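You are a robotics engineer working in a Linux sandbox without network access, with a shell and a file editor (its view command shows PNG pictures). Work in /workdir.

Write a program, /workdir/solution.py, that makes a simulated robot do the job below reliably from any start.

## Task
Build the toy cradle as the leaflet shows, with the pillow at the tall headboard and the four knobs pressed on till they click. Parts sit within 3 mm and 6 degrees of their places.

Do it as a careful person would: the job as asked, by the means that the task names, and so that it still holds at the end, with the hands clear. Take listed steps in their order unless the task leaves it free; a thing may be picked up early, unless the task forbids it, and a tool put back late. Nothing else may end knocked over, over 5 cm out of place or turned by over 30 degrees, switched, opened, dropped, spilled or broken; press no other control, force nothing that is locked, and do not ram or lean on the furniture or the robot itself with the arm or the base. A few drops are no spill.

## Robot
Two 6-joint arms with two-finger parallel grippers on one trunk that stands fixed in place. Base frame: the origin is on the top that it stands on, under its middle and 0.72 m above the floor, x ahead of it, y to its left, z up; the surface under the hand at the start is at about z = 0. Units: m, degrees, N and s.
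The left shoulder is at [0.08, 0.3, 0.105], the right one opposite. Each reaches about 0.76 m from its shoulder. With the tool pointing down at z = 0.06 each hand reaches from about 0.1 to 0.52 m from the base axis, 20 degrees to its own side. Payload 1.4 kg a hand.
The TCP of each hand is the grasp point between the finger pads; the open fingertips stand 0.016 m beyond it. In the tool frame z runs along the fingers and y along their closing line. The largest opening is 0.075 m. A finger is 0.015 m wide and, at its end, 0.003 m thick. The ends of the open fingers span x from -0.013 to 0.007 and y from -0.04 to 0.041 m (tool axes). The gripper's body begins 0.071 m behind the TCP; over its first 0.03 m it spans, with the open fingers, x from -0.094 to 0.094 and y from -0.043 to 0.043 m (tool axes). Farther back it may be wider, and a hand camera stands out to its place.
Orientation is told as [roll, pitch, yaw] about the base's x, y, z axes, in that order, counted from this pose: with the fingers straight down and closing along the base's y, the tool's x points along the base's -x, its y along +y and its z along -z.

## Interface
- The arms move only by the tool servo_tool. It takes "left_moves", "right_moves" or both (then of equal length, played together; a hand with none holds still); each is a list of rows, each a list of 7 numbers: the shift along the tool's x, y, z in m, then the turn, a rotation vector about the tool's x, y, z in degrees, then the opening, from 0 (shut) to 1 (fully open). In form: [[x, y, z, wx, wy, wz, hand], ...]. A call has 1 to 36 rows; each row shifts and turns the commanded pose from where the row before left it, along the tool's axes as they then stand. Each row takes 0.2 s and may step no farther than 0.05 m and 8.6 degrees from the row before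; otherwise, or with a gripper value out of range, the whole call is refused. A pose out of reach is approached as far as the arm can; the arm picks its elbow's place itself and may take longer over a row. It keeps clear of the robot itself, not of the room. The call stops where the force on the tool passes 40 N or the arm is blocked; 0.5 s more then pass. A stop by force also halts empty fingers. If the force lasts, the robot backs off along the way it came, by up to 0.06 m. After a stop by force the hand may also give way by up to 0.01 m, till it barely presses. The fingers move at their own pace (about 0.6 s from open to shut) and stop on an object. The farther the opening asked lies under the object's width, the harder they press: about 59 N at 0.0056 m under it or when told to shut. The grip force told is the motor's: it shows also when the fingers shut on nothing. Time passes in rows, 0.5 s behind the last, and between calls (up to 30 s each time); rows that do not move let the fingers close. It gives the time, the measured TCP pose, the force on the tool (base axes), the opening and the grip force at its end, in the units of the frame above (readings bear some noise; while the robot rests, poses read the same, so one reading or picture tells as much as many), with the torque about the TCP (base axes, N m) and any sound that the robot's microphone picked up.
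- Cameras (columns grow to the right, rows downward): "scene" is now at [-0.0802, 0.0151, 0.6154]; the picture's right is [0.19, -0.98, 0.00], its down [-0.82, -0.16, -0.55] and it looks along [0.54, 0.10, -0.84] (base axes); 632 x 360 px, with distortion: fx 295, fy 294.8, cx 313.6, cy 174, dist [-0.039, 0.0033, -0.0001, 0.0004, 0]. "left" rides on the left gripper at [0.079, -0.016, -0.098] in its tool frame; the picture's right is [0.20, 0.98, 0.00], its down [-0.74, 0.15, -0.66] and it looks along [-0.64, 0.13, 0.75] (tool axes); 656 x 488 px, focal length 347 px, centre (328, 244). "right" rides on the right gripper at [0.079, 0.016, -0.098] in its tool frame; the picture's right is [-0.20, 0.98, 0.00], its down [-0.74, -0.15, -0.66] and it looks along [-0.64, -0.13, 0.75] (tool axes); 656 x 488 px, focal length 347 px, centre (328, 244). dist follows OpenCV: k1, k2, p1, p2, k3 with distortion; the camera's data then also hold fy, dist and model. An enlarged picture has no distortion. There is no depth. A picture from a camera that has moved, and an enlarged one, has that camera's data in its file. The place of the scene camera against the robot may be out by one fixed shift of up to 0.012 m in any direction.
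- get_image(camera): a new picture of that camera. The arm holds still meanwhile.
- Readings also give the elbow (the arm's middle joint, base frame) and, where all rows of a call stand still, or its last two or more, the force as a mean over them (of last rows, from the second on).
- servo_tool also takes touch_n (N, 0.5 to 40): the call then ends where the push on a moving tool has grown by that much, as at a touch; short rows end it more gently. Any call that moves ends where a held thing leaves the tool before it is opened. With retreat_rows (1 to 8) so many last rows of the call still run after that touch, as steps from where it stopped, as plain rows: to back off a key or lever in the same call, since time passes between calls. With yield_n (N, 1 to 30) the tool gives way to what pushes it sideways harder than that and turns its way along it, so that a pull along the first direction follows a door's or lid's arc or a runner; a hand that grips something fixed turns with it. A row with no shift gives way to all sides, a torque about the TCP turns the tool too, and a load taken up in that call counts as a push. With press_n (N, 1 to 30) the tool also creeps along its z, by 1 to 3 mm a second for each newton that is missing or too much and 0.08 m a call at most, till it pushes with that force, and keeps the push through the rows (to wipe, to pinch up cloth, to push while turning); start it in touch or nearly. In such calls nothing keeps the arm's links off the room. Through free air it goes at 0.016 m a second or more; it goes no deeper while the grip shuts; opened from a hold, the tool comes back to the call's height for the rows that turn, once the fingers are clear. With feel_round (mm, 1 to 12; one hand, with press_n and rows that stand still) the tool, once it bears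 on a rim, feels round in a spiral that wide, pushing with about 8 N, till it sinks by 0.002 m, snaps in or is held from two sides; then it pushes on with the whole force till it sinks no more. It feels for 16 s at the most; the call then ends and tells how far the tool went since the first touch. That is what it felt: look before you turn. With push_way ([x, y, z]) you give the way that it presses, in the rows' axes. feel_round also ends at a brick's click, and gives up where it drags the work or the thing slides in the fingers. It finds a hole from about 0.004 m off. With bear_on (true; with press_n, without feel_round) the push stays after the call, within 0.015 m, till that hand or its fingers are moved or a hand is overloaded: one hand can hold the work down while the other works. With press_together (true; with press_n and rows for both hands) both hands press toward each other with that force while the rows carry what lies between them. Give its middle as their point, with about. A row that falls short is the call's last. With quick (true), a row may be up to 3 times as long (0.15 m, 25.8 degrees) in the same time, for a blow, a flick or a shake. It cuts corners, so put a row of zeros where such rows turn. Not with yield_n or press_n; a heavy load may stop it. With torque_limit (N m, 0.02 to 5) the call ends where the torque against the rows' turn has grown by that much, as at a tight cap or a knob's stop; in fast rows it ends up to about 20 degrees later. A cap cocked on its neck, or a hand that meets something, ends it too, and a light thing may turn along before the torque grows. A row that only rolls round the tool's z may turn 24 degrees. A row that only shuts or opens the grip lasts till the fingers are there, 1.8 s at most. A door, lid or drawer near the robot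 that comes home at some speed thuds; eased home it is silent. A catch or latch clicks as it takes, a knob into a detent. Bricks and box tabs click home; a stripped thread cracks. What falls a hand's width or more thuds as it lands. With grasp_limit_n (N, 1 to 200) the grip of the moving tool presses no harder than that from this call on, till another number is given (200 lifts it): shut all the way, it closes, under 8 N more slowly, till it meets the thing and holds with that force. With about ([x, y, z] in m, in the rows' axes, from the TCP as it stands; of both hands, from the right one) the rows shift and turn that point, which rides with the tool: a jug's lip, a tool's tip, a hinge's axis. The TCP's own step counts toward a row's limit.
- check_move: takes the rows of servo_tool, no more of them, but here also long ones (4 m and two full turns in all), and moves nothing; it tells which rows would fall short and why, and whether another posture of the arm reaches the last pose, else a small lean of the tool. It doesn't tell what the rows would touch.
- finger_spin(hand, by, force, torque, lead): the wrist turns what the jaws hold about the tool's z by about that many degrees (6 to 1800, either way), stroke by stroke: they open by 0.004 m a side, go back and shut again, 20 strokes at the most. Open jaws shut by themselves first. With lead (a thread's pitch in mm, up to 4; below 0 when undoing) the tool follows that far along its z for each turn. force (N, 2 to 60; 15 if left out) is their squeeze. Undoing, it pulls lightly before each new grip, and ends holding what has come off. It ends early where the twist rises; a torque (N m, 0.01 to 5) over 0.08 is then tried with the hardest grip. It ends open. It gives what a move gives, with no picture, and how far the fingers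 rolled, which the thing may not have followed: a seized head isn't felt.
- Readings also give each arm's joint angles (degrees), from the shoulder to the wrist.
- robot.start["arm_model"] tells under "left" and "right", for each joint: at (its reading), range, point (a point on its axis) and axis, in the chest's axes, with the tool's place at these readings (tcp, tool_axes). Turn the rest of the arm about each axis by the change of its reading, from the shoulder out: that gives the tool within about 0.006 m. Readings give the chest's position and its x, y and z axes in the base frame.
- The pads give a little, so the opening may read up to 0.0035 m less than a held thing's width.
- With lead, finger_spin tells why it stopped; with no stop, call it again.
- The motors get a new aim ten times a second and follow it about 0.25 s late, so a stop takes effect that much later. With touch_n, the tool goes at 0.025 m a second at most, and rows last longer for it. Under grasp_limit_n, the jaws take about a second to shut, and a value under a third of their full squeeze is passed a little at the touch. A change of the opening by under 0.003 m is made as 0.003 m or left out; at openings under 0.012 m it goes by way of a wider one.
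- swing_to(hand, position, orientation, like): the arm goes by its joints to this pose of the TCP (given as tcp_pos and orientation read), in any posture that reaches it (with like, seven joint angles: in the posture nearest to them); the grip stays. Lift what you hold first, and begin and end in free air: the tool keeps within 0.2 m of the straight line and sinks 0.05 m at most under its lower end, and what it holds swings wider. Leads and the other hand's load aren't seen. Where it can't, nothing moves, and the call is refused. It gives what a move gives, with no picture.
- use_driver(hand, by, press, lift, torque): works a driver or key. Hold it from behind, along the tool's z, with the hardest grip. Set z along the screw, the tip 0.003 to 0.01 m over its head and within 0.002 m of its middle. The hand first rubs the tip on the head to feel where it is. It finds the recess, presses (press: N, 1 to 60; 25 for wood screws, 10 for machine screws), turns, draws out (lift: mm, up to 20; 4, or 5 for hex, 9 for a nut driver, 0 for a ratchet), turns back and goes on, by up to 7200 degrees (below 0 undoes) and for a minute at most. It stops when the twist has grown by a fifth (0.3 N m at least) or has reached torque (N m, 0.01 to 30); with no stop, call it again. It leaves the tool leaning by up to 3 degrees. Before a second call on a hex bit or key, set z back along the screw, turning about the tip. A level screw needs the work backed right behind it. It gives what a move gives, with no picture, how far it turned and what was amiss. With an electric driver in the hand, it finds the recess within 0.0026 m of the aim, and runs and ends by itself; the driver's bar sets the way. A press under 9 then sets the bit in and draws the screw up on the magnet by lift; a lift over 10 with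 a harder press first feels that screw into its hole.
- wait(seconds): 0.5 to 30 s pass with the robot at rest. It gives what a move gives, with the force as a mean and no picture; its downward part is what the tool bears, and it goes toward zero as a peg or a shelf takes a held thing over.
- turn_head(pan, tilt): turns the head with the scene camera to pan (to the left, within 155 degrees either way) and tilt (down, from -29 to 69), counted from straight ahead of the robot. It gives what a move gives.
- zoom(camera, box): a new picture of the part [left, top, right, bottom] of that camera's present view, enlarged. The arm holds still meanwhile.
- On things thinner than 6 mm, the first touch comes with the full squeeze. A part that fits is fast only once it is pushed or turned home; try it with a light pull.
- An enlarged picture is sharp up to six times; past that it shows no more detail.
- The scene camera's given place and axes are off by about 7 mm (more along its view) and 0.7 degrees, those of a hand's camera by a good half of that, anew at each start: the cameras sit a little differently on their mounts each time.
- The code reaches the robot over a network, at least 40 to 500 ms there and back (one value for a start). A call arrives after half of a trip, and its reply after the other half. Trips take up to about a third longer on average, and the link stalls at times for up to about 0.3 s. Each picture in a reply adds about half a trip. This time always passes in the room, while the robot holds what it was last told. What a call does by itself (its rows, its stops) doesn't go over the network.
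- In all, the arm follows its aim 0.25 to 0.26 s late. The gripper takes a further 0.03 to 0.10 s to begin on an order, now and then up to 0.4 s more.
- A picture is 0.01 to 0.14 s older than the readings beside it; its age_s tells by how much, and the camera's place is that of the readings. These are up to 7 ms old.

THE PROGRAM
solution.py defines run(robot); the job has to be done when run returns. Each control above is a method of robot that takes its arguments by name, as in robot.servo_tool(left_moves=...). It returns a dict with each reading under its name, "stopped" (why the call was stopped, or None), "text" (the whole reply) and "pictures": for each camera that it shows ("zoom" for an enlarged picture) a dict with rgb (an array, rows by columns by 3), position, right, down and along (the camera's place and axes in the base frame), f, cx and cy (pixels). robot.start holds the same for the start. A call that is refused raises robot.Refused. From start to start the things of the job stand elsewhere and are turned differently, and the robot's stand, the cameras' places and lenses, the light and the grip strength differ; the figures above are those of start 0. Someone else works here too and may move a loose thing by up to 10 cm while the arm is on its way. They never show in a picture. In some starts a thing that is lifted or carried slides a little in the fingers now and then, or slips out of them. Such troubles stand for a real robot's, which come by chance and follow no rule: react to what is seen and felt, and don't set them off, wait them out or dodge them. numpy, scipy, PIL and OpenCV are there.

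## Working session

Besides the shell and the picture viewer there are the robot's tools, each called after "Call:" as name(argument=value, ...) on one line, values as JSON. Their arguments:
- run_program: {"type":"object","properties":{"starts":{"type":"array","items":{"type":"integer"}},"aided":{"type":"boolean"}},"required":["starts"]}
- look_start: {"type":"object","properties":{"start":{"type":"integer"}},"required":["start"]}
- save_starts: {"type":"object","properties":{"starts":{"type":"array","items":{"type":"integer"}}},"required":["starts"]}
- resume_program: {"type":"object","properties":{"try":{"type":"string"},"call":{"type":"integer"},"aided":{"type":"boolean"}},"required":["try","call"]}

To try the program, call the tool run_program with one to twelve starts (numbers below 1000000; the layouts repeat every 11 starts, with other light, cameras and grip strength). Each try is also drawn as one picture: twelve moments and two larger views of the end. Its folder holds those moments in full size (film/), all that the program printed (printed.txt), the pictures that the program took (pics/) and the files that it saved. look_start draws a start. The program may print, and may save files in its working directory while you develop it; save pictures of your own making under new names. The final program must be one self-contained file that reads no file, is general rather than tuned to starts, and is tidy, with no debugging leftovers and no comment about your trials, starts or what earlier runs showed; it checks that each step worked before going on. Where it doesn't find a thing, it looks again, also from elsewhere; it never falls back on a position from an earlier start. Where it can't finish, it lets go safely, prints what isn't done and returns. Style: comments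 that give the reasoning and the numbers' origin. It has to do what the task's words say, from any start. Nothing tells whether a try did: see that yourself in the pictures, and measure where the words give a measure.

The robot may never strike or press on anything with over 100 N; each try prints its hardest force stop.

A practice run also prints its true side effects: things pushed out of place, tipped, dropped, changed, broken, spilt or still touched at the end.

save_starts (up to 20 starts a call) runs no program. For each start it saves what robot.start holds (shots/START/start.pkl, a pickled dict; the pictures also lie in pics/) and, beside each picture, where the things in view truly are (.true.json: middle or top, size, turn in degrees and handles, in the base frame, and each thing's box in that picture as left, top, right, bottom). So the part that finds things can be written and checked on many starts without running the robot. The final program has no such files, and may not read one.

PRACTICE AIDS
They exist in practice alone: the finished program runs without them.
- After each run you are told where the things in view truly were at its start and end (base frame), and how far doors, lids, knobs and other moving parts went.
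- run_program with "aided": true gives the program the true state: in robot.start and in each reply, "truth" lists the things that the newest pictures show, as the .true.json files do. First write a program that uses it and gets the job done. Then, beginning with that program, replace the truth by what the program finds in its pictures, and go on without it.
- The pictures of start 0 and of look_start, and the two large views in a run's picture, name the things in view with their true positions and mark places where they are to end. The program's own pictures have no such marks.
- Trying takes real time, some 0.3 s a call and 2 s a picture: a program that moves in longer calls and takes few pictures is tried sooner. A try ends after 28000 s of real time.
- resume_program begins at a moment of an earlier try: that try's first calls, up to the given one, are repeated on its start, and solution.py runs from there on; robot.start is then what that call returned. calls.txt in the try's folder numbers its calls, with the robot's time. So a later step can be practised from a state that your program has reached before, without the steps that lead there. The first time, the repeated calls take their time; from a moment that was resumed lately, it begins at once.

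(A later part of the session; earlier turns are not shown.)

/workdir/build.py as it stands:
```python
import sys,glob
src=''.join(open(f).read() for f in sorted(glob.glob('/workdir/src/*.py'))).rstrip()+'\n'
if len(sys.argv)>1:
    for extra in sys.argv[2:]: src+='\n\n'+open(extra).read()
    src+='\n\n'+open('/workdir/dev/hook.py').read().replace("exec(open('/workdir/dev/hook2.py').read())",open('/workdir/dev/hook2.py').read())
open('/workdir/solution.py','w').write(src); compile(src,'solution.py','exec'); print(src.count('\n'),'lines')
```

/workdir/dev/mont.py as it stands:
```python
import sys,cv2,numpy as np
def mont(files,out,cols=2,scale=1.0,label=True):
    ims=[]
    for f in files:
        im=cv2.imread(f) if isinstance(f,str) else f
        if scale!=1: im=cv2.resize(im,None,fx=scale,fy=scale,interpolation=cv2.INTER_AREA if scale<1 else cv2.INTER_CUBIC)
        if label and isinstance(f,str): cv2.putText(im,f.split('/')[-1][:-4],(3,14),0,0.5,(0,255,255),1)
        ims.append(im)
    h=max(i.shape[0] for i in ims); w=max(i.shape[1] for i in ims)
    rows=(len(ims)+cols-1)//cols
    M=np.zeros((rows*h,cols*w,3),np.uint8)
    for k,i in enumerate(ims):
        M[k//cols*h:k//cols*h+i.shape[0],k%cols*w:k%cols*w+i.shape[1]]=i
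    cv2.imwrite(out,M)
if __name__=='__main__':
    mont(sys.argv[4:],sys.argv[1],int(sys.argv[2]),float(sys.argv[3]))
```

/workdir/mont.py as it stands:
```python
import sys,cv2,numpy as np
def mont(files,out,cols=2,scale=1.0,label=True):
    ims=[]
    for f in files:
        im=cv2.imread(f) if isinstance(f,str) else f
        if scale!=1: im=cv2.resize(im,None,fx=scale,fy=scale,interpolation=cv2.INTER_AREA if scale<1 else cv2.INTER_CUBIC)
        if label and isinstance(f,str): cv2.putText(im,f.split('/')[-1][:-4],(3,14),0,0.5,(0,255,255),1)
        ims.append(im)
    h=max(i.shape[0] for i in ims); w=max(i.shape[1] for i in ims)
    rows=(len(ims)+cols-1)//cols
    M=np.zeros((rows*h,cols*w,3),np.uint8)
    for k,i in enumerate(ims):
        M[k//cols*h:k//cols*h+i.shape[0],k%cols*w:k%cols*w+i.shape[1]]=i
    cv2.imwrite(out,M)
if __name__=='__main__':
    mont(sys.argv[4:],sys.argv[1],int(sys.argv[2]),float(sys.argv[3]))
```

```bash
cd /workdir; cat sm; cat dev/hook.py dev/hook2.py; cat dev/st.py dev/off.py; ./sm 028 21; ./sm 028 17
```

```text
#!/usr/bin/env python3
# sm RUN [start]: one line per try plus the anomalies
import sys,glob,re
for d in sorted(glob.glob('/workdir/runs/%s_start%s'%(sys.argv[1],sys.argv[2] if len(sys.argv)>2 else '*')),key=lambda d:int(d.split('start')[1])):
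    try: L=open(d+'/log.txt').read().split('\n')
    except: print(d,'no log'); continue
    sits=''.join(l.split()[2][0] for l in L if ' SITS ' in l); mis=[float(L[i-1].split()[2]) for i,l in enumerate(L) if ' SITS ' in l and 'misfit' in L[i-1]]
    print('==',d.split('/')[-1],sits,'worst misfit %.2f'%max(mis+[0]),'snaps',sum('snap' in l for l in L),[l.strip() for l in L if 'END' in l]); last=''; n=0
    for l in L:
        if re.search(r'PICK|FIT|SETDOWN',l): last=' '.join(l.split()[1:5])[:32]
        if re.search(r'!!|>>|CRASH|HOOKERR|seek \w+ (False|None)|SETDOWN|NOTE',l) and 'snap' not in l:
            n+=1
            if n<14: print('  ',re.sub(' +',' ',l)[:170],'<',last)
# dev instrumentation, appended by build.py in dev builds only
import time as _t, pickle as _p, traceback as _tb, os as _os
np.set_printoptions(precision=2,suppress=True,linewidth=200)
_LOG=None; _N=[0]; _CALL=[0]; _CLOCK=[0]
def say(*a):
    global _LOG
    if _LOG is None: _LOG=open('log.txt','w')
    print('%4d'%_CALL[0],*a,file=_LOG,flush=True)
def tw(x): return np.r_[x[:3]*1000,x[3:]/DEG]
def brief(P): return '(%.1f %.1f %.1f yaw %.1f lean %.1f)'%(*(P[:3,3]*1000),heading(P[:3,0]),lean(P))
def label(t): return getattr(t,'kind',None) or getattr(t,'hand',None) or getattr(t,'name','?')
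def _draw(fit,txt):
    im=fit.shot.rgb[:,:,::-1].astype(np.uint8).copy(); m=fit.marks
    if len(m)>=8:
        for u,h in zip(m.shot.project(m.points)[0],fit.hits): cv2.circle(im,tuple((u*4).round().astype(int)),4,(0,255,0) if h else (0,0,255),-1,cv2.LINE_AA,2)
    cv2.putText(im,txt,(3,im.shape[0]-6),0,0.5,(0,255,255),1); _os.makedirs('fits',exist_ok=True); cv2.imwrite('fits/%03d.jpg'%_N[0],im,[1,80])
def _wrap(cls,name,after=None,before=None):
    f=getattr(cls,name)
    def g(*a,**k):
        try:
            if before: before(*a,**k)
        except Exception: say('HOOKERR',_tb.format_exc())
        try: r=f(*a,**k)
        except Exception as e:
            if not getattr(e,'_said',0): e._said=1; say('!!',name,type(e).__name__,e, '' if isinstance(e,Setback) else _tb.format_exc())
            raise
        try:
            if after: after(r,*a,**k)
        except Exception: say('HOOKERR',_tb.format_exc())
        return r
    setattr(cls,name,g)
def _m(fit,w,shot,cam,thing,extra=None):
    _N[0]+=1; t='#%d %s sees %s n=%d sup %.2f fill %.2f sur %.1f%s'%(_N[0],cam.name,label(thing),len(fit.marks),fit.support,fit.fill(),fit.surprise,'' if extra is None else ' +%.0f'%(extra[0]*1000))
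    say('     ',t,tw(fit.twist)); _draw(fit,t); _keep(fit,t)
import zlib as _z
_wrap(Shot,'__init__',lambda r,s,p,pose: setattr(s,'crc',_z.crc32(np.ascontiguousarray(p['rgb']).tobytes())))
def _keep(fit,t):
    s=fit.shot; _P(open('fits/%03d.pkl'%_N[0],'wb')).dump(dict(t=t,crc=s.crc,f=s.f,middle=s.middle,pose=s.pose,bodies=fit.bodies,others=fit.others,anchor=fit.anchor,prior=fit.prior,twist=fit.twist))
_wrap(World,'measure',_m)
_wrap(World,'see',lambda r,w,s,c,t,*a,**k: r or say('      see ->',r,label(t)))
_wrap(World,'guesses',lambda r,w,s,k,*a: say('guess',[('%.2f'%sc,brief(p)) for sc,p in r]))
_wrap(World,'seek',lambda r,w,c,o,t,*a,**k: say('seek',t.kind,r,brief(t.pose())))
class _Spy:
    def __init__(s,r): s._r=r; s.truth={}
    def __getattr__(s,n):
        f=getattr(s._r,n)
        if n in('start','Refused'): return f
        def g(**k):
            r=f(**k); _CALL[0]+=1; _CLOCK[0]=r.get('clock',_CLOCK[0])
            odd=[l for l in r['text'].split('\n') if l and not l.startswith(('left_','right_','chest','head pan','clock','left joints allow','right joints allow'))] if n not in('zoom','get_image') else []
            if odd or r['stopped']: say('   >>',n,r['stopped'],odd)
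            if r.get('truth'): s.truth=r['truth']
            return r
        return g
exec(open('/workdir/dev/hook2.py').read())
_run=run
def run(robot):
    t=_t.process_time()
    try: _run(_Spy(robot))
    except Exception as e: say('CRASH',_tb.format_exc()); print('CRASH',repr(e)[:80])
    finally: say('END clock',_CLOCK[0],'cpu %.0f'%(_t.process_time()-t))
def _tr(w,kind,P):
    T=[t for t in (w.robot.truth or []) if t['name'].endswith(kind)]
    if not T: return ''
    t=min(T,key=lambda t:norm(np.array(t['centre'][:2])-P[:2,3])); return 'TRUE %s yaw %s tilt %s'%(t['centre'],t['yaw'],t.get('tilt'))
def _g(g): h=g.hold; return 'tilt %.0f at %s'%(math.acos(np.clip(-h[2,2],-1,1))/DEG*(1 if h[2,0]<0 else -1),apply(h,[0,0,FINGERTIP])*1000)
def _note(r,a,reply,s): a.force=np.array(reply.get(a.hand+"_mean force") or reply[a.hand+"_wrist_force"])
_wrap(Arm,'note',_note)
_wrap(Builder,'pick',before=lambda w,m: say('PICK',m.source.thing.kind,m.arm.hand,'cost %.1f'%m.cost,_g(m.grip),brief(m.source.thing.pose())))
_wrap(Builder,'grasp',lambda r,w,a,t,g,h: say('  grasp w %.1f'%(a.width*1000),'off',tw(twist(t.local()@h))))
def _hi(r,w,a,goal,points,*k):
    miss=apply(a.pose_at(a.raised(a.joints,-r)),points)-apply(goal(),points); t=w.in_hand(a)
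    say('  home_in left %.1f miss'%(r*1000),(miss[:,:2]*1000).ravel(),'n',_S[0],*(['hold',tw(twist(shift(*-PINCH)@t.local()@inv(_H[0])@shift(*PINCH)))] if t else []))
_S=[0]; _H=[np.eye(4)]
_wrap(Builder,'grasp',lambda r,w,a,t,g,h: _H.__setitem__(0,t.local()))
_wrap(Builder,'home_in',_hi,lambda *a:_S.__setitem__(0,0))
_wrap(Arm,'settle',lambda r,a,j: (_S.__setitem__(0,_S[0]+1),say('    settle err',a.joints-j)))
_Z=[0]
_wrap(Arm,'lower',lambda r,a,h: say('  lower %.1f went %.1f F'%(h*1000,(_Z[0]-a.pose()[2,3])*1000),a.force),lambda a,h:_Z.__setitem__(0,a.pose()[2,3]))
_wrap(Builder,'sink',lambda r,w,a,g,h: say('  sink h %.1f'%(h()*1000),'off',tw(twist(inv(g(0))@a.pose())),'F',a.force))
_wrap(Builder,'fit_in',before=lambda w,a,t,s: say('FIT',t.kind,s.pose[:3,3]*1000))
_wrap(Builder,'set_down',before=lambda w,a,t,s: say('SETDOWN',t.kind,brief(s)))
_wrap(Builder,'misfit',lambda r,w,t,s: say('  misfit %.2f'%r,t.kind,tw(twist(inv(s.pose)@t.local()))))
_wrap(Builder,'check_seat',lambda r,w,a,t,s: say('SITS',t.kind,'floor',brief(w.floor.pose()),_tr(w,'floor',w.floor.pose()),'|',_tr(w,t.kind,t.pose())))
_wrap(Arm,'wind_up',lambda r,a,f: say('    press',f,'pinch',apply(a.pose(),PINCH)*1000,'F',a.force))
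_wrap(Planner,'stopover',lambda r,*a: say('stopover',r[0]))
_wrap(Builder,'back_off')
_wrap(Arm,'shut',lambda r,a,f: say('    shut w %.1f'%(a.width*1000)))
import json as _json
_SEATS=sum(STEPS,[])
_SOL={id(s):'%s:%d'%(k,i) for k,v in SHAPES.items() for i,s in enumerate(v)}
_GR={}
class _P(_p.Pickler):
    def persistent_id(s,o):
        if isinstance(o,_Spy): return 'robot'
        if isinstance(o,Seat): return 'seat %d'%_SEATS.index(o)
        if isinstance(o,Solid) and id(o) in _SOL: return 'solid '+_SOL[id(o)]
        if isinstance(o,Grip) and id(o) in _GR: return 'grip '+_GR[id(o)]
        if isinstance(o,list) and len(o) and isinstance(o[0],Solid):
            for k,v in SHAPES.items():
                if v is o: return 'shape '+k
        if isinstance(o,type) and globals().get(o.__name__) is o and o.__module__==Arm.__module__: return o.__name__
        if isinstance(o,dict) and 'rgb' in o: return 'lens '+_json.dumps({k:v for k,v in o.items() if k in('f','cx','cy','dist')},default=list)
def _save(w,*a):
    _os.makedirs('state',exist_ok=True); _P(open('state/%d.pkl'%_CALL[0],'wb')).dump(w)
def _load(f,robot):
    class U(_p.Unpickler):
        def persistent_load(s,i):
            a,_,b=i.partition(' ')
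            if a=='solid': return SHAPES[b.split(':')[0]][int(b.split(':')[1])]
            return robot if a=='robot' else _json.loads(b) if a=='lens' else _SEATS[int(b)] if a=='seat' else SHAPES[b] if a=='shape' else globals()[i]
    return U(open(f,'rb')).load()
_wrap(Builder,'advance',before=_save)
_run0=run
def run(robot):
    if _os.path.exists('/workdir/dev/resume.txt'):
        r,c=open('/workdir/dev/resume.txt').read().split(); _CALL[0]=int(c)
        w=_load('/workdir/runs/%s/state/%s.pkl'%(r,c),robot); globals().get('RESUME',Builder.finish)(w)
    else: _run0(robot)
# offline access to saved states: exec after off.py
import io
_SEATS=sum(STEPS,[])
def load(run,call,k=0):
    robot=Fake(k)
    class U(pickle.Unpickler):
        def persistent_load(s,i):
            a,_,b=i.partition(' ')
            if a=='solid': return SHAPES[b.split(':')[0]][int(b.split(':')[1])]
            return robot if a=='robot' else json.loads(b) if a=='lens' else _SEATS[int(b)] if a=='seat' else SHAPES[b] if a=='shape' else globals()[i]
    return U(open(call if run is None else glob.glob('/workdir/runs/%s*/state/%s.pkl'%(run,call))[0],'rb')).load()
def tw(x): return np.r_[x[:3]*1000,x[3:]/DEG]
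def draw(fit,s=1):
    im=cv2.resize(fit.shot.rgb[:,:,::-1].astype(np.uint8),None,fx=s,fy=s,interpolation=cv2.INTER_CUBIC); m=fit.marks
    if len(m)>=8:
        for u,h in zip(m.shot.project(m.points)[0],fit.hits): cv2.circle(im,tuple(((u+.5)*s*4-2).round().astype(int)),4,(0,255,0) if h else (0,0,255),-1,cv2.LINE_AA,2)
    return im

import zlib,os
_CRC={}
def picture(run,crc):
    d='/workdir/runs/'+run
    if run not in _CRC:
        if not os.path.exists(d+'/crc.json'): json.dump({zlib.crc32(np.ascontiguousarray(cv2.imread(f)[:,:,::-1]).tobytes()):f for f in glob.glob(d+'/pics/*.png')},open(d+'/crc.json','w'))
        _CRC[run]=json.load(open(d+'/crc.json'))
    return cv2.imread(_CRC[run][str(crc)])[:,:,::-1].copy()
def refit(run,n,prior=None):
    d=load(None,'/workdir/runs/%s/fits/%03d.pkl'%(run,n)); m=d['middle']+.5
    s=Shot(dict(rgb=picture(run,d['crc']),f=d['f'],cx=m[0],cy=m[1]),d['pose'])
    return Fit(s,d['bodies'],d['others'],d['anchor'],d['prior'] if prior is None else prior),d
import sys,glob,json,pickle,time
sys.path.insert(0,'/workdir/dev')
for f in sorted(glob.glob('/workdir/src/*.py')): exec(compile(open(f).read(),f,'exec'))
from mont import mont
np.set_printoptions(precision=2,suppress=True,linewidth=170)
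def campose(p): return frame(Rotation.from_matrix(np.array([p['right'],p['down'],p['along']]).T).as_matrix(),p['position'])
def brief(P): return '(%.0f %.0f %.0f y%.0f)'%(*(P[:3,3]*1000),heading(P[:3,0]))
def loadpic(f):
    p=json.load(open(f+'.json')); p['rgb']=cv2.imread(f+'.png')[:,:,::-1].copy(); return p
class Fake:
    class Refused(Exception): pass
    def __init__(s,k): s.start=pickle.load(open('/workdir/shots/%d/start.pkl'%k,'rb'))
def world(k,cls=None):
    w=(cls or World)(Fake(k)); p=loadpic(sorted(glob.glob('/workdir/runs/013_start%d/pics/*_zoom.png'%k))[0][:-4])
    w.belief.value[w.scene]=campose(p)
    for arm in w.arms:
        s=SIDE[arm.hand]; arm.joints=arm.command=inverse(arm.hand,tool((0.06,s*0.56,0.2),s*90,20))
    return w,Shot(p,campose(p))
def truth(k):
    seen=[]
    for x in glob.glob(f'/workdir/shots/{k}/pics/*.true.json'):
        for t in json.load(open(x))['things']:
            e=(t['name'].replace('cradle ',''),*t['centre'][:2],t['yaw'])
            if e not in seen: seen.append(e)
    if k==1: seen.append(('knob',.262,-.483,0))
    if k==5: seen.append(('knob',.16,-.5,0))
    fb=[e for e in seen if e[0]=='footboard'][0]; H=frame(rz(fb[3]+180),(fb[1],fb[2],0))@shift(-.0211)
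    out=[(e[0],frame(rz(e[3]+(180 if e[0]=='mattress' else 0)),(e[1],e[2],0))) for e in seen if e[0] in('floor','mattress','rail','knob')]
    return out+[('holder',H)]
== 028_start21 hfssssmrrkkkk worst misfit 0.44 snaps 4 ['931 END clock 2356.0 cpu 86']
    20 !! pick Setback the headboard has moved  < PICK headboard left cost
    44 !! fit_in Setback the cradle has moved  < FIT headboard [84. 0.
    152 !! home_in Setback the spindle has slid in the fingers  < FIT spindle [-28. -45.
    390 >> servo_tool stopped in row 9 (left hand): the held thing left the tool; the commanded pose is now the measured one ['stopped in row 9 (left hand): the held thing l < PICK rail left cost
    390 !! pick Setback stopped in row 9 (left hand): the held thing left the tool; the commanded pose is now the measured one  < PICK rail left cost
    443 !! sink Setback a part sticks above its seat  < FIT rail [ 0.
    548 !! fit_in Setback the rail didn't find its seat  < FIT rail [ 0.
    599 !! fit_in Setback the rail didn't find its seat  < FIT rail [ 0.
    650 !! fit_in Setback the rail didn't find its seat  < FIT rail [ 0.
    733 !! pick Setback the knob isn't where it was  < PICK knob right cost
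== 028_start17 hfssssmrrkkkk worst misfit 0.52 snaps 4 ['700 END clock 1820.0 cpu 68']
    229 >> servo_tool None ['left hand out of reach, approached as far as the arm can: row 1 (row 1: joint 4 at its end (1 is at the shoulder); short by 0.005 m and 1.0 degr < PICK spindle left cost
    277 !! home_in Setback the mattress isn't where it was  < PICK mattress right cost
    308 !! fit_in Setback the mattress has slid in the fingers  < FIT mattress [ 0.
    344 !! check_seat Setback the mattress doesn't sit right  < FIT mattress [ 0.
```

```bash
cd /workdir; ls runs/028_start21 | head -20; ls runs/028_start21/state; ls runs/028_start21/film; df -h . | tail -1; du -sh runs
```

```text
calls.txt
film
film.png
fits
log.txt
pics
printed.txt
solution.py
state
120.pkl
155.pkl
18.pkl
180.pkl
226.pkl
23.pkl
268.pkl
327.pkl
372.pkl
393.pkl
446.pkl
47.pkl
473.pkl
551.pkl
602.pkl
653.pkl
676.pkl
726.pkl
736.pkl
74.pkl
798.pkl
880.pkl
00_0s.png
01_51s.png
02_113s.png
03_210s.png
04_334s.png
05_531s.png
06_782s.png
07_977s.png
08_1214s.png
09_1579s.png
10_1948s.png
11_2356s.png
/dev/vda        252G  3.7G   78G   5% /
2.3G	runs
```

```bash
cd /workdir; awk '$1>=372 && $1<=680' runs/028_start21/log.txt | grep -v 'settle err' | cut -c1-190 | awk 'NR<=130'
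```

```text
 372       #265 scene sees floor n=494 sup 0.93 fill 0.96 sur 0.5 [-0.   -0.03  0.02  0.01 -0.    0.03]
 372       #266 scene sees mattress n=113 sup 0.81 fill 0.96 sur 2.2 [ 0.35 -0.01 -0.05 -0.02 -0.13  0.03]
 372   misfit 0.15 mattress [ 0.29 -0.35 -0.04 -0.01 -0.13  0.09]
 372 SITS mattress floor (189.7 86.5 0.0 yaw 168.0 lean 0.0) TRUE [0.201, 0.088, 0.018] yaw -14.0 tilt 0 | TRUE [0.2, 0.089, 0.049] yaw -13.0 tilt 0
 372 PICK rail left cost 0.9 tilt 10 at [0.  0.  3.5] (208.8 -62.4 -0.0 yaw 166.0 lean 0.0)
 375       #267 left sees rail n=85 sup 1.00 fill 1.00 sur 1.0 [ 0.21  1.3  -0.41  0.1  -0.06  0.19]
 380       #268 left sees rail n=232 sup 1.00 fill 1.00 sur 2.2 [-0.11 -0.85 -1.11 -0.4   0.49 -0.18]
 384       #269 left sees rail n=232 sup 0.99 fill 1.00 sur 1.0 [ 0.13 -0.27 -0.12 -0.26  0.09 -0.02]
 384   home_in left 6.1 miss [-0.21  0.4  -0.24  0.41] n 1
 388   lower 6.1 went 4.2 F [-0.4  2.3  1.6]
 389     shut w 15.1
 389   grasp w 15.1 off [ 0.53  0.    1.42  0.    0.03 -0.  ]
 390    >> servo_tool stopped in row 9 (left hand): the held thing left the tool; the commanded pose is now the measured one ['stopped in row 9 (left hand): the held thing left the tool; the
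 390 !! pick Setback stopped in row 9 (left hand): the held thing left the tool; the commanded pose is now the measured one 
 395       #270 scene sees floor n=153 sup 0.73 fill 0.91 sur 0.7 [-0.03 -0.05  0.01  0.   -0.   -0.01]
 395       #271 scene sees holder n=36 sup 1.00 fill 0.92 sur 2.1 [-5.63  3.86 -0.    0.    0.   -0.24]
 395       #272 scene sees rail n=27 sup 0.74 fill 1.00 sur 0.2 [-0.03  0.01  0.   -0.   -0.   -0.  ]
 395       #273 scene sees knob n=7 sup 0.00 fill 0.98 sur 0.0 [0. 0. 0. 0. 0. 0.]
 395       see -> None knob
 395       #274 scene sees knob n=6 sup 0.00 fill 0.99 sur 0.0 [0. 0. 0. 0. 0. 0.]
 395       see -> None knob
 395       #275 scene sees knob n=7 sup 0.00 fill 0.93 sur 0.0 [0. 0. 0. 0. 0. 0.]
 395       see -> None knob
 395       #276 scene sees knob n=5 sup 0.00 fill 0.96 sur 0.0 [0. 0. 0. 0. 0. 0.]
 395       see -> None knob
 395 guess [('1.05', '(214.0 -63.0 0.0 yaw 168.0 lean 0.0)'), ('0.86', '(250.0 -69.0 0.0 yaw 168.0 lean 0.0)'), ('0.85', '(178.0 -54.0 0.0 yaw 168.0 lean 0.0)'), ('0.73', '(286.0 -78.0 0.0 y
 396       #277 scene sees rail n=123 sup 1.00 fill 1.00 sur 0.7 [ 4.79 -0.92 -0.02  0.   -0.01 -1.56]
 396 seek rail True (209.6 -61.1 -0.0 yaw 166.5 lean 0.0)
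 396 PICK rail left cost 0.9 tilt 10 at [0.  0.  3.5] (209.6 -61.1 -0.0 yaw 166.5 lean 0.0)
 398       #278 left sees rail n=79 sup 1.00 fill 1.00 sur 1.3 [ 0.87  1.83 -0.58  0.15 -0.11  0.08]
 403       #279 left sees rail n=223 sup 1.00 fill 1.00 sur 1.5 [-0.1  -0.85  0.12 -0.31  0.3  -0.09]
 407       #280 left sees rail n=233 sup 1.00 fill 1.00 sur 1.2 [-0.2  -0.53  0.21 -0.26  0.11 -0.03]
 407   home_in left 5.0 miss [-0.62  0.22 -0.62  0.22] n 1
 411   lower 5.0 went 3.9 F [0.1 2.  4. ]
 412     shut w 14.9
 412   grasp w 14.9 off [-0.69 -0.    0.98 -0.   -0.01  0.  ]
 415       #281 left sees rail n=124 sup 0.79 fill 1.00 sur 3.7 [ 2.31 -0.28  0.91  0.03 -0.85 -0.04]
 415       #282 left sees rail n=125 sup 0.79 fill 1.00 sur 0.8 +5 [ 3.43 -0.12  2.05 -0.16 -1.3   0.09]
 415       #283 left sees rail n=117 sup 0.97 fill 1.00 sur 1.9 +12 [ 1.81 -1.25  0.36 -4.61 -0.65 -0.16]
 416       #284 scene sees rail n=21 sup 1.00 fill 1.00 sur 1.0 [ 0.87  0.05 -0.69  0.62  0.14  0.01]
 416 FIT rail [  0. -45. 102.]
 418       #285 left sees floor n=372 sup 0.85 fill 0.95 sur 3.2 [ 2.18  0.    1.28  0.51 -0.51  0.38]
 418       #286 left sees rail n=109 sup 1.00 fill 1.00 sur 0.5 [ 0.16 -0.03  0.2  -0.44 -0.06  0.04]
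 419       #287 scene sees floor n=268 sup 0.89 fill 0.96 sur 0.6 [-0.04 -0.    0.01  0.   -0.01 -0.02]
 419       #288 scene sees rail n=59 sup 0.93 fill 0.99 sur 1.0 [0.38 0.1  0.03 0.   0.05 0.03]
 423       #289 left sees floor n=424 sup 0.90 fill 0.97 sur 1.1 [ 0.05  1.22 -0.02  0.11  0.04 -0.02]
 423       #290 left sees rail n=128 sup 0.98 fill 1.00 sur 5.0 [ 0.39  0.51  0.45  1.23 -0.17  0.11]
 424       #291 scene sees floor n=264 sup 0.91 fill 0.96 sur 0.5 [-0.01  0.02  0.   -0.   -0.01  0.01]
 424       #292 scene sees rail n=63 sup 0.95 fill 0.99 sur 0.9 [ 0.05  0.12 -0.14  0.18  0.09  0.01]
 426       #293 left sees floor n=417 sup 0.93 fill 0.97 sur 1.5 [-0.19 -0.41  0.38 -0.    0.03  0.07]
 426       #294 left sees rail n=128 sup 0.98 fill 1.00 sur 3.5 [ 0.21  0.29  0.24  0.72 -0.1   0.09]
 427       #295 scene sees floor n=255 sup 0.87 fill 0.96 sur 0.3 [-0.   -0.01  0.01  0.   -0.   -0.01]
 427       #296 scene sees rail n=55 sup 0.95 fill 0.99 sur 0.2 [ 0.02 -0.01  0.01  0.06  0.01 -0.  ]
 429       #297 left sees floor n=414 sup 0.92 fill 0.96 sur 1.1 [ 0.23  0.16  0.08  0.06 -0.04 -0.06]
 429       #298 left sees rail n=127 sup 0.99 fill 1.00 sur 2.0 [-0.07 -0.17 -0.08 -0.51  0.02  0.01]
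 430       #299 scene sees floor n=497 sup 0.90 fill 0.96 sur 0.6 [-0.01  0.01  0.02  0.   -0.01 -0.01]
 430       #300 scene sees rail n=51 sup 0.94 fill 1.00 sur 0.2 [ 0.02 -0.01 -0.01  0.06  0.02  0.01]
 430   home_in left 7.4 miss [ 0.06 -0.18 -0.05 -0.7 ] n 3 hold [ 2.01  0.18 -1.31 -2.7   0.76  0.53]
 434   lower 12.4 went 11.6 F [-0.2  0.9  2.3]
 443 !! sink Setback a part sticks above its seat 
 447       #301 left sees rail n=124 sup 0.52 fill 0.99 sur 1.3 [ 0.01  0.08 -0.03  0.24 -0.02 -0.05]
 447       #302 left sees rail n=127 sup 0.99 fill 1.00 sur 1.9 +5 [ 1.8   0.53  1.84  1.42 -4.27  0.11]
 448       #303 scene sees rail n=81 sup 0.94 fill 0.98 sur 0.6 [-0.17  0.76 -0.26  0.14  0.07  0.06]
 448 FIT rail [  0. -45. 102.]
 450       #304 left sees floor n=378 sup 0.94 fill 0.98 sur 1.9 [ 1.2   1.67  0.86  0.25 -0.33 -0.08]
 450       #305 left sees rail n=114 sup 1.00 fill 1.00 sur 0.3 [ 0.07  0.04  0.08  0.1  -0.03  0.01]
 451       #306 scene sees floor n=264 sup 0.88 fill 0.96 sur 2.0 [ 0.11  0.07 -0.04 -0.01  0.01  0.02]
 451       #307 scene sees rail n=47 sup 0.94 fill 1.00 sur 1.3 [-0.47  0.19 -0.28  0.18  0.09 -0.01]
 455       #308 left sees floor n=417 sup 0.89 fill 0.98 sur 1.7 [-1.36 -0.74 -0.08 -0.02 -0.06  0.15]
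 455       #309 left sees rail n=121 sup 0.94 fill 1.00 sur 0.3 [ 0.1   0.01  0.09  0.03 -0.02  0.01]
 456       #310 scene sees floor n=497 sup 0.88 fill 0.96 sur 3.2 [ 0.17  0.11 -0.07 -0.01  0.01  0.01]
 456       #311 scene sees rail n=48 sup 0.98 fill 1.00 sur 1.1 [-0.36  0.12 -0.17  0.16  0.03 -0.03]
 458       #312 left sees floor n=404 sup 0.90 fill 0.97 sur 1.8 [ 0.55  0.24 -0.22 -0.03 -0.03 -0.01]
 458       #313 left sees rail n=123 sup 0.96 fill 1.00 sur 0.5 [ 0.07 -0.02  0.04  0.01 -0.    0.01]
 459       #314 scene sees floor n=251 sup 0.87 fill 0.96 sur 1.8 [ 0.08  0.07 -0.03 -0.01  0.    0.01]
 459       #315 scene sees rail n=46 sup 0.98 fill 1.00 sur 0.8 [-0.22  0.04 -0.08  0.12  0.01 -0.02]
 461       #316 left sees floor n=419 sup 0.90 fill 0.98 sur 1.4 [-0.29 -0.11  0.35 -0.06 -0.01 -0.01]
 461       #317 left sees rail n=122 sup 0.97 fill 1.00 sur 0.3 [ 0.07  0.    0.05 -0.01 -0.01  0.  ]
 462       #318 scene sees floor n=497 sup 0.88 fill 0.96 sur 2.5 [ 0.11  0.08 -0.05 -0.02  0.    0.03]
 462       #319 scene sees rail n=46 sup 0.98 fill 1.00 sur 0.9 [-0.21  0.09 -0.09  0.07  0.01 -0.01]
 462   home_in left 5.2 miss [-0.26  0.11 -0.27  0.03] n 3 hold [ 2.08  0.05 -2.78 -0.4   4.83 -0.06]
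 463   lower 10.2 went 10.4 F [ 0.   1.6 -1.1]
 468   sink h 0.0 off [ 0.16 -0.41 -0.05  0.19  0.01 -0.02] F [0.9 0.3 0.4]
 472       #320 left sees floor n=401 sup 0.90 fill 0.98 sur 0.7 [-0.35  0.8  -0.02  0.15 -0.08 -0.08]
 472       #321 left sees rail n=138 sup 1.00 fill 1.00 sur 1.0 [-0.15 -0.22 -0.31 -1.33  0.27  0.05]
 473       #322 scene sees floor n=256 sup 0.87 fill 0.96 sur 0.7 [ 0.59 -0.15 -0.01 -0.   -0.01  0.09]
 473       #323 scene sees rail n=94 sup 0.99 fill 1.00 sur 1.9 [-0.68  0.25 -0.5   0.29  0.01 -0.06]
 473   misfit 0.34 rail [-0.69 -0.05 -0.75 -1.06  0.27  0.02]
 473   misfit 0.34 rail [-0.69 -0.05 -0.75 -1.06  0.27  0.02]
 473 SITS rail floor (189.4 86.5 0.0 yaw 168.0 lean 0.0) TRUE [0.201, 0.088, 0.018] yaw -14.0 tilt 0 | TRUE [0.212, 0.131, 0.107] yaw -14.0 tilt 0
 473 PICK rail left cost 1.7 tilt 10 at [0.  0.  3.5] (222.9 -150.1 -0.0 yaw 165.1 lean 0.0)
 475       #324 left sees rail n=117 sup 1.00 fill 1.00 sur 2.0 [ 1.33  2.81 -0.01  0.14 -0.04 -0.11]
 479       #325 left sees rail n=226 sup 1.00 fill 1.00 sur 2.1 [-1.42 -1.13  0.11 -0.31  0.28  0.04]
 483       #326 left sees rail n=234 sup 1.00 fill 1.00 sur 0.9 [-0.25 -0.29  0.28 -0.23  0.02 -0.02]
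 483   home_in left 3.0 miss [0.09 0.19 0.09 0.19] n 1
 486   lower 3.0 went 0.4 F [-0.4  2.9  0.1]
 487     shut w 14.9
 487   grasp w 14.9 off [ 1.11  0.    2.34  0.    0.2  -0.  ]
 489       #327 left sees rail n=165 sup 0.99 fill 1.00 sur 5.1 [ 1.23 -0.9  -0.43 -0.68 -0.1  -0.16]
 490       #328 scene sees rail n=14 sup 1.00 fill 1.00 sur 1.3 [ 0.95 -0.99 -0.49 -0.01  0.04 -0.08]
 490       see -> None rail
 490 FIT rail [  0.  45. 102.]
 492       #329 left sees floor n=258 sup 0.88 fill 0.92 sur 2.8 [ 1.33  1.19  0.59  0.51 -0.53  0.26]
 492       #330 left sees rail n=119 sup 1.00 fill 1.00 sur 2.3 [-0.21 -0.26 -0.26 -0.32  0.07 -0.07]
 493       #331 scene sees floor n=199 sup 0.93 fill 0.97 sur 1.2 [-0.15  0.01  0.01 -0.01 -0.01  0.05]
 493       #332 scene sees rail n=7 sup 0.00 fill 1.00 sur 1.2 [ 0.16 -0.37  0.06  0.08  0.03 -0.03]
 493       see -> None rail
 497       #333 left sees floor n=282 sup 0.85 fill 0.88 sur 1.1 [ 0.19  0.01  0.64  0.13  0.09 -0.  ]
 497       #334 left sees rail n=123 sup 0.98 fill 1.00 sur 1.5 [ 0.   -0.14 -0.02 -0.21  0.03 -0.02]
 498       #335 scene sees floor n=192 sup 0.94 fill 0.97 sur 0.9 [-0.02  0.06 -0.01 -0.01 -0.01 -0.01]
 498       #336 scene sees rail n=9 sup 0.78 fill 1.00 sur 1.8 [ 0.09 -0.53  0.02  0.11  0.04 -0.06]
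 498       see -> None rail
 500       #337 left sees floor n=289 sup 0.87 fill 0.89 sur 0.9 [ 0.03  0.21 -0.19  0.04 -0.04 -0.03]
 500       #338 left sees rail n=126 sup 0.98 fill 1.00 sur 1.3 [ 0.02 -0.1   0.02 -0.19  0.02 -0.01]
 501       #339 scene sees floor n=186 sup 0.96 fill 0.96 sur 0.6 [ 0.    0.05 -0.   -0.01 -0.01 -0.01]
 501       #340 scene sees rail n=12 sup 0.75 fill 1.00 sur 1.7 [ 0.1  -0.38  0.07  0.04  0.01 -0.03]
 501       see -> None rail
 501   home_in left 5.8 miss [ 0.03 -0.19  0.13  0.29] n 2 hold [ 0.98  0.57  0.6  -1.14 -0.15  0.39]
 505   lower 10.8 went 7.8 F [-0.9  2.3  2.9]
 508       #341 left sees floor n=285 sup 0.91 fill 0.88 sur 0.7 [ 0.06  0.16  0.1   0.13 -0.02 -0.01]
 508       #342 left sees rail n=127 sup 0.99 fill 1.00 sur 1.8 [ 0.06 -0.04  0.   -0.15  0.11  0.05]
 509       #343 scene sees floor n=181 sup 0.93 fill 0.97 sur 0.3 [-0.07  0.16 -0.   -0.   -0.    0.03]
 509       #344 scene sees rail n=11 sup 0.82 fill 1.00 sur 2.2 [ 0.06 -0.61  0.11  0.12  0.02 -0.03]
 509       see -> None rail
 511       #345 left sees floor n=287 sup 0.90 fill 0.88 sur 0.7 [-0.1  -0.09 -0.03 -0.01  0.01  0.06]
 511       #346 left sees rail n=126 sup 0.99 fill 1.00 sur 1.5 [ 0.05 -0.02  0.03 -0.12  0.09  0.03]
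 512       #347 scene sees floor n=190 sup 0.94 fill 0.97 sur 0.7 [ 0.03  0.1  -0.   -0.   -0.   -0.02]
 512       #348 scene sees rail n=11 sup 0.91 fill 1.00 sur 2.4 [ 0.07 -0.57  0.09  0.1   0.01 -0.04]
 512       see -> None rail
 514       #349 left sees floor n=288 sup 0.85 fill 0.89 sur 2.3 [ 0.48  0.61  0.02  0.04 -0.05 -0.11]
```

View /workdir/runs/028_start21/film.png

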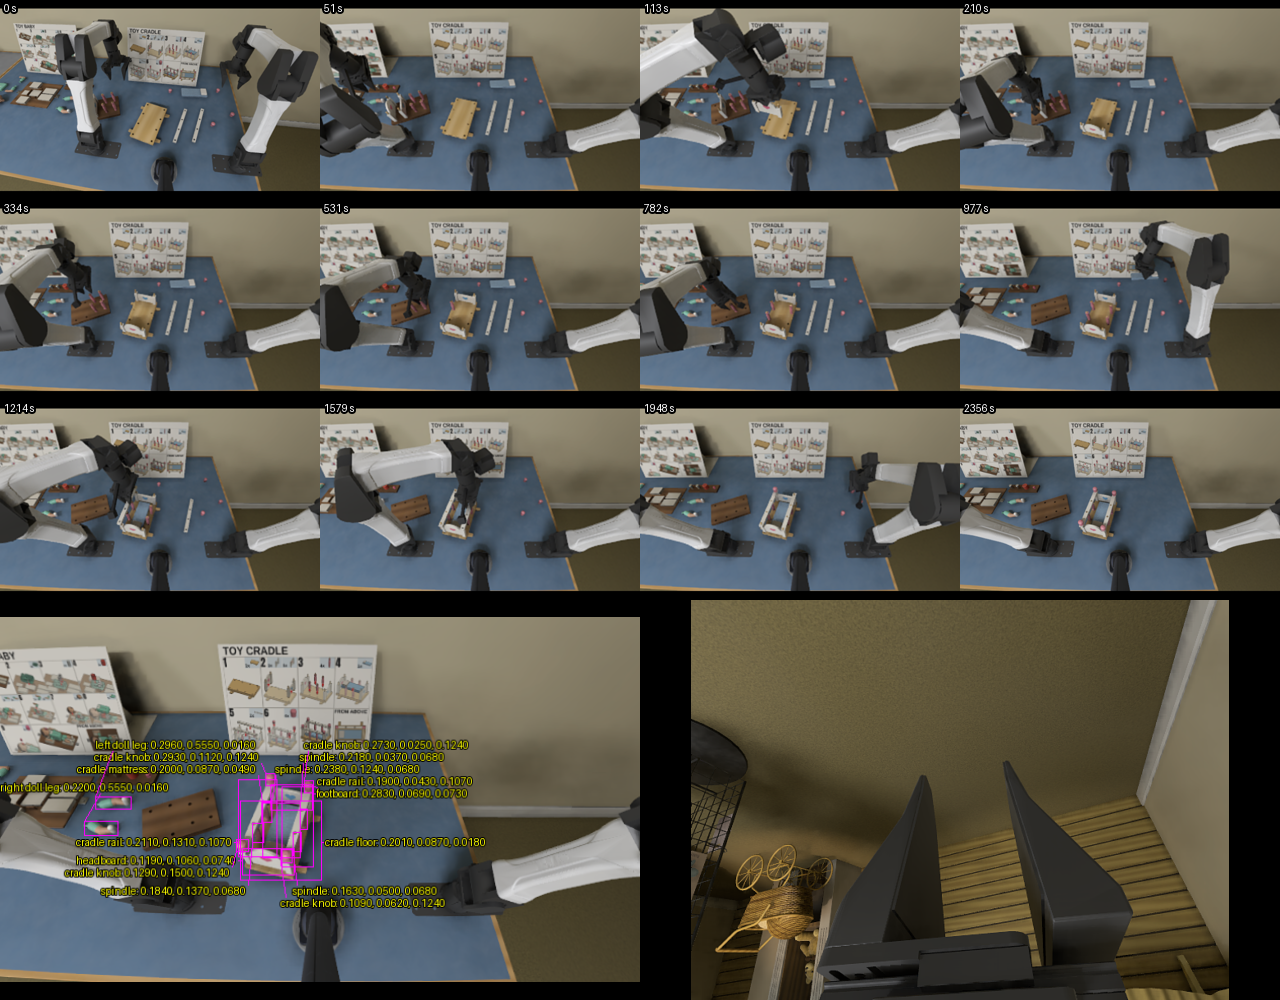

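```bash
cd /workdir; awk '$1>=500 && $1<=680' runs/028_start21/log.txt | grep -E 'home_in|lower|!!|sink|FIT|misfit|SITS' | cut -c1-150; awk '$1>=726 && $1<=740' runs/028_start21/log.txt | cut -c1-170 | grep -v settle | head -24; awk '$1>=16 && $1<=46' runs/028_start21/log.txt | cut -c1-150 | grep -v settle | head -40
```

```text
 501   home_in left 5.8 miss [ 0.03 -0.19  0.13  0.29] n 2 hold [ 0.98  0.57  0.6  -1.14 -0.15  0.39]
 505   lower 10.8 went 7.8 F [-0.9  2.3  2.9]
 521   home_in left 7.2 miss [ 0.7  -0.18  0.69 -0.21] n 5 hold [ 1.09  0.53  0.58 -1.67 -0.48  0.46]
 525   lower 12.2 went 9.0 F [-0.9  1.7  5.1]
 535   home_in left 7.2 miss [-0.49 -0.49 -0.44 -0.26] n 3 hold [ 1.22  0.47  0.44 -1.95 -0.58  0.48]
 539   lower 12.2 went 9.2 F [-1.2  1.8  4. ]
 543   home_in left 6.4 miss [-0.24  0.31 -0.26  0.27] n 1 hold [ 1.25  0.46  0.41 -2.01 -0.62  0.48]
 547   lower 11.4 went 8.2 F [-1.5  2.5  4.1]
 548 !! fit_in Setback the rail didn't find its seat 
 553 FIT rail [  0.  45. 102.]
 567   home_in left 6.8 miss [-0.04  0.34 -0.1   0.07] n 3 hold [ 1.39  0.38  0.25 -2.37 -0.77  0.51]
 571   lower 11.8 went 9.0 F [-0.8  2.3  4.5]
 575   home_in left 7.0 miss [-0.33 -0.02 -0.32  0.  ] n 1 hold [ 1.41  0.37  0.22 -2.42 -0.79  0.51]
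 579   lower 12.0 went 8.6 F [-1.4  1.6  3.7]
 583   home_in left 6.4 miss [-0.42  0.   -0.45 -0.13] n 1 hold [ 1.43  0.36  0.19 -2.48 -0.81  0.51]
 587   lower 11.4 went 8.3 F [-1.7  1.2  4.6]
 594   home_in left 5.8 miss [0.28 0.2  0.23 0.  ] n 2 hold [ 1.48  0.33  0.13 -2.62 -0.87  0.52]
 598   lower 10.8 went 8.2 F [-0.4  1.4  2.9]
 599 !! fit_in Setback the rail didn't find its seat 
 604 FIT rail [  0.  45. 102.]
 615   home_in left 6.7 miss [-0.09 -0.11 -0.06  0.01] n 2 hold [ 1.56  0.28  0.02 -2.8  -0.94  0.52]
 619   lower 11.7 went 9.1 F [-1.8  2.3  3.3]
 623   home_in left 6.8 miss [0.15 0.19 0.16 0.23] n 1 hold [ 1.58  0.27 -0.   -2.85 -0.96  0.52]
 627   lower 11.8 went 9.1 F [-1.3  2.9  3.9]
 637   home_in left 6.4 miss [ 0.07 -0.47  0.11 -0.26] n 3 hold [ 1.64  0.24 -0.09 -3.01 -0.98  0.51]
 641   lower 11.4 went 8.2 F [-0.5  2.4  3.3]
 645   home_in left 6.9 miss [-0.43 -0.11 -0.44 -0.18] n 1 hold [ 1.66  0.23 -0.12 -3.06 -0.99  0.51]
 649   lower 11.9 went 8.9 F [-0.5  1.7  3.1]
 650 !! fit_in Setback the rail didn't find its seat 
 655 FIT rail [  0.  45. 102.]
 663   home_in left 7.4 miss [0.27 0.13 0.27 0.13] n 1 hold [ 1.71  0.21 -0.18 -3.15 -1.02  0.51]
 666   lower 12.4 went 13.6 F [-0.3  0.8 -0.5]
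 671   sink h -0.1 off [-0.79  0.2   0.17  0.07 -0.11  0.21] F [0.3 0.1 1.1]
 676   misfit 0.44 rail [-0.08 -0.57  0.55 -2.63 -0.1  -0.2 ]
 676   misfit 0.44 rail [-0.08 -0.57  0.55 -2.63 -0.1  -0.2 ]
 676 SITS rail floor (189.4 86.4 0.0 yaw 168.0 lean 0.0) TRUE [0.201, 0.088, 0.018] yaw -13.0 tilt 0 | TRUE [0.19, 0.044, 0.107] yaw -14.0 tilt 0
 726       #479 scene sees floor n=307 sup 0.85 fill 0.96 sur 0.7 [ 0.25 -0.46 -0.02 -0.01 -0.    0.08]
 726       #480 scene sees knob n=24 sup 0.83 fill 1.00 sur 0.2 [ 0.07 -0.1  -0.06 -0.07 -0.06 -0.01]
 726   misfit 0.06 knob [  -0.17    0.05   -0.08   -0.29    0.36 -150.  ]
 726   misfit 0.06 knob [  -0.17    0.05   -0.08   -0.29    0.36 -150.  ]
 726 SITS knob floor (189.6 86.4 0.0 yaw 168.1 lean 0.0) TRUE [0.201, 0.088, 0.018] yaw -14.0 tilt 0 | TRUE [0.293, 0.112, 0.124] yaw -100.0 tilt 0
 726 PICK knob right cost 0.0 tilt 20 at [0.  0.  9.5] (456.5 -269.5 -0.0 yaw -0.3 lean 0.0)
 729       #481 right sees knob n=38 sup 1.00 fill 1.00 sur 4.7 [-4.59 -9.04 -1.58 -0.51  0.21  0.02]
 733       #482 right sees knob n=48 sup 0.00 fill 0.00 sur 0.3 [ 0.07 -0.29  0.11  0.   -0.   -0.04]
 733       #483 right sees knob n=48 sup 0.00 fill 0.00 sur 0.1 +3 [ 0.3   0.13  0.03 -0.    0.   -0.01]
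 733       #484 right sees knob n=49 sup 0.00 fill 0.00 sur 0.2 +15 [-1.8   1.78  0.06 -0.    0.   -0.22]
 733       see -> 0.0 knob
 733 !! pick Setback the knob isn't where it was 
 738       #485 scene sees floor n=165 sup 0.76 fill 0.94 sur 1.5 [-0.06 -0.21  0.02  0.01 -0.   -0.03]
 738       #486 scene sees holder n=36 sup 1.00 fill 0.92 sur 0.3 [-0.16  0.11 -0.    0.    0.    0.1 ]
 738       #487 scene sees knob n=8 sup 0.88 fill 0.98 sur 0.2 [-0.02  0.02 -0.   -0.   -0.    0.21]
 738       see -> None knob
 738       #488 scene sees knob n=6 sup 0.00 fill 0.99 sur 0.0 [0. 0. 0. 0. 0. 0.]
 738       see -> None knob
 738 guess [('0.80', '(370.0 -300.0 0.0 yaw 0.0 lean 0.0)'), ('0.64', '(370.0 498.0 0.0 yaw 0.0 lean 0.0)'), ('0.50', '(394.0 567.0 0.0 yaw 0.0 lean 0.0)'), ('0.36', '(27
 739       #489 scene sees knob n=45 sup 0.93 fill 1.00 sur 0.3 [-1.64  1.33 -0.    0.   -0.   -0.51]
 739 seek knob True (368.4 -298.7 -0.0 yaw -0.5 lean 0.0)
 739 PICK knob right cost 0.4 tilt 30 at [0.  0.  9.5] (368.4 -298.7 -0.0 yaw -0.5 lean 0.0)
  16       #14 scene sees knob n=45 sup 1.00 fill 1.00 sur 0.4 [-2.55  1.9  -0.   -0.    0.   -0.23]
  16 seek knob True (244.9 -226.3 -0.0 yaw -0.2 lean 0.0)
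  16 guess [('0.77', '(472.0 -288.0 0.0 yaw 0.0 lean 0.0)'), ('0.69', '(436.0 -6.0 0.0 yaw 0.0 lean 0.0)'), ('0.64', '(403.0 486.0 0.0 yaw 0.0 lean 0.
  17       #15 scene sees knob n=40 sup 0.93 fill 0.98 sur 0.6 [-3.56  3.44 -0.05  0.    0.   -0.65]
  17 seek knob True (468.8 -284.9 -0.0 yaw -0.6 lean 0.0)
  17 guess [('0.69', '(436.0 -6.0 0.0 yaw 0.0 lean 0.0)'), ('0.64', '(403.0 486.0 0.0 yaw 0.0 lean 0.0)'), ('0.51', '(433.0 555.0 0.0 yaw 0.0 lean 0.0
  18       #16 scene sees knob n=39 sup 0.95 fill 0.99 sur 0.3 [-2.25  0.91 -0.01 -0.    0.   -0.83]
  18 seek knob True (434.0 -5.2 -0.0 yaw -0.8 lean 0.0)
  18 PICK headboard left cost 0.4 tilt 20 at [ 0.  0. 63.] (241.6 415.2 16.0 yaw 112.0 lean 0.0)
  20       #17 left sees holder n=299 sup 0.89 fill 0.91 sur 5.2 [36.89 -6.15  3.7  -3.93 -3.48  0.26]
  20 !! pick Setback the headboard has moved 
  23 PICK headboard left cost 0.4 tilt 20 at [ 0.  0. 63.] (229.2 418.9 16.0 yaw 112.9 lean 0.0)
  25       #18 left sees holder n=286 sup 0.93 fill 0.94 sur 3.5 [ 3.8  -0.76  1.06  0.04  0.06  0.48]
  29       #19 left sees holder n=311 sup 0.93 fill 0.96 sur 2.4 [ 1.69  2.33  0.41 -0.18  0.03  0.01]
  33       #20 left sees holder n=317 sup 0.92 fill 0.94 sur 1.5 [ 0.4   1.06  0.75 -0.05  0.09 -0.12]
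  35       #21 left sees holder n=319 sup 0.91 fill 0.94 sur 1.0 [-0.16  0.09  0.07 -0.01  0.03 -0.09]
  35   home_in left 6.7 miss [-0.11 -0.22 -0.1  -0.21] n 2
  36   lower 6.7 went 8.5 F [ 0.1 -1.3 -1. ]
  37     shut w 6.1
  37   grasp w 6.1 off [-1.56 -0.   -1.87 -0.   -0.28 -0.  ]
  40       #22 left sees headboard n=166 sup 0.83 fill 0.95 sur 1.3 [ 0.06  0.17 -0.71 -0.3  -0.06 -0.02]
  41       #23 scene sees headboard n=190 sup 0.93 fill 0.89 sur 1.4 [-1.01  1.37 -0.8   0.35  0.04 -0.11]
  41 FIT headboard [84.  0. 36.]
  43       #24 left sees floor n=110 sup 0.02 fill 0.77 sur 1.4 [-0.37 -6.17 -0.85 -0.2  -0.06  0.18]
  43       #25 left sees floor n=117 sup 1.00 fill 1.00 sur 7.3 +3 [31.19 19.25  0.47  0.36 -0.63  1.3 ]
  43       #26 left sees headboard n=161 sup 0.90 fill 0.94 sur 0.9 [-0.07 -0.17 -0.11 -0.08  0.01 -0.04]
  44       #27 scene sees floor n=206 sup 0.37 fill 0.86 sur 3.4 [-10.1    0.1   -0.    -0.     0.01  -0.09]
  44       #28 scene sees floor n=206 sup 0.37 fill 0.86 sur 2.4 +3 [-10.1    0.11   0.01   0.     0.    -0.09]
  44       #29 scene sees floor n=201 sup 0.98 fill 1.00 sur 1.2 +15 [-10.09 -14.64   0.07   0.01  -0.02  -0.09]
  44       #30 scene sees headboard n=86 sup 0.93 fill 1.00 sur 5.9 [ 9.51 14.4   0.46  0.31  0.03  0.15]
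  44 !! fit_in Setback the cradle has moved 
```

```bash
cd /workdir; python3 mont.py tmp/m.png 2 1.0 runs/028_start21/fits/337.jpg runs/028_start21/fits/338.jpg runs/028_start21/fits/339.jpg runs/028_start21/fits/340.jpg
```

```text
(no output)
```

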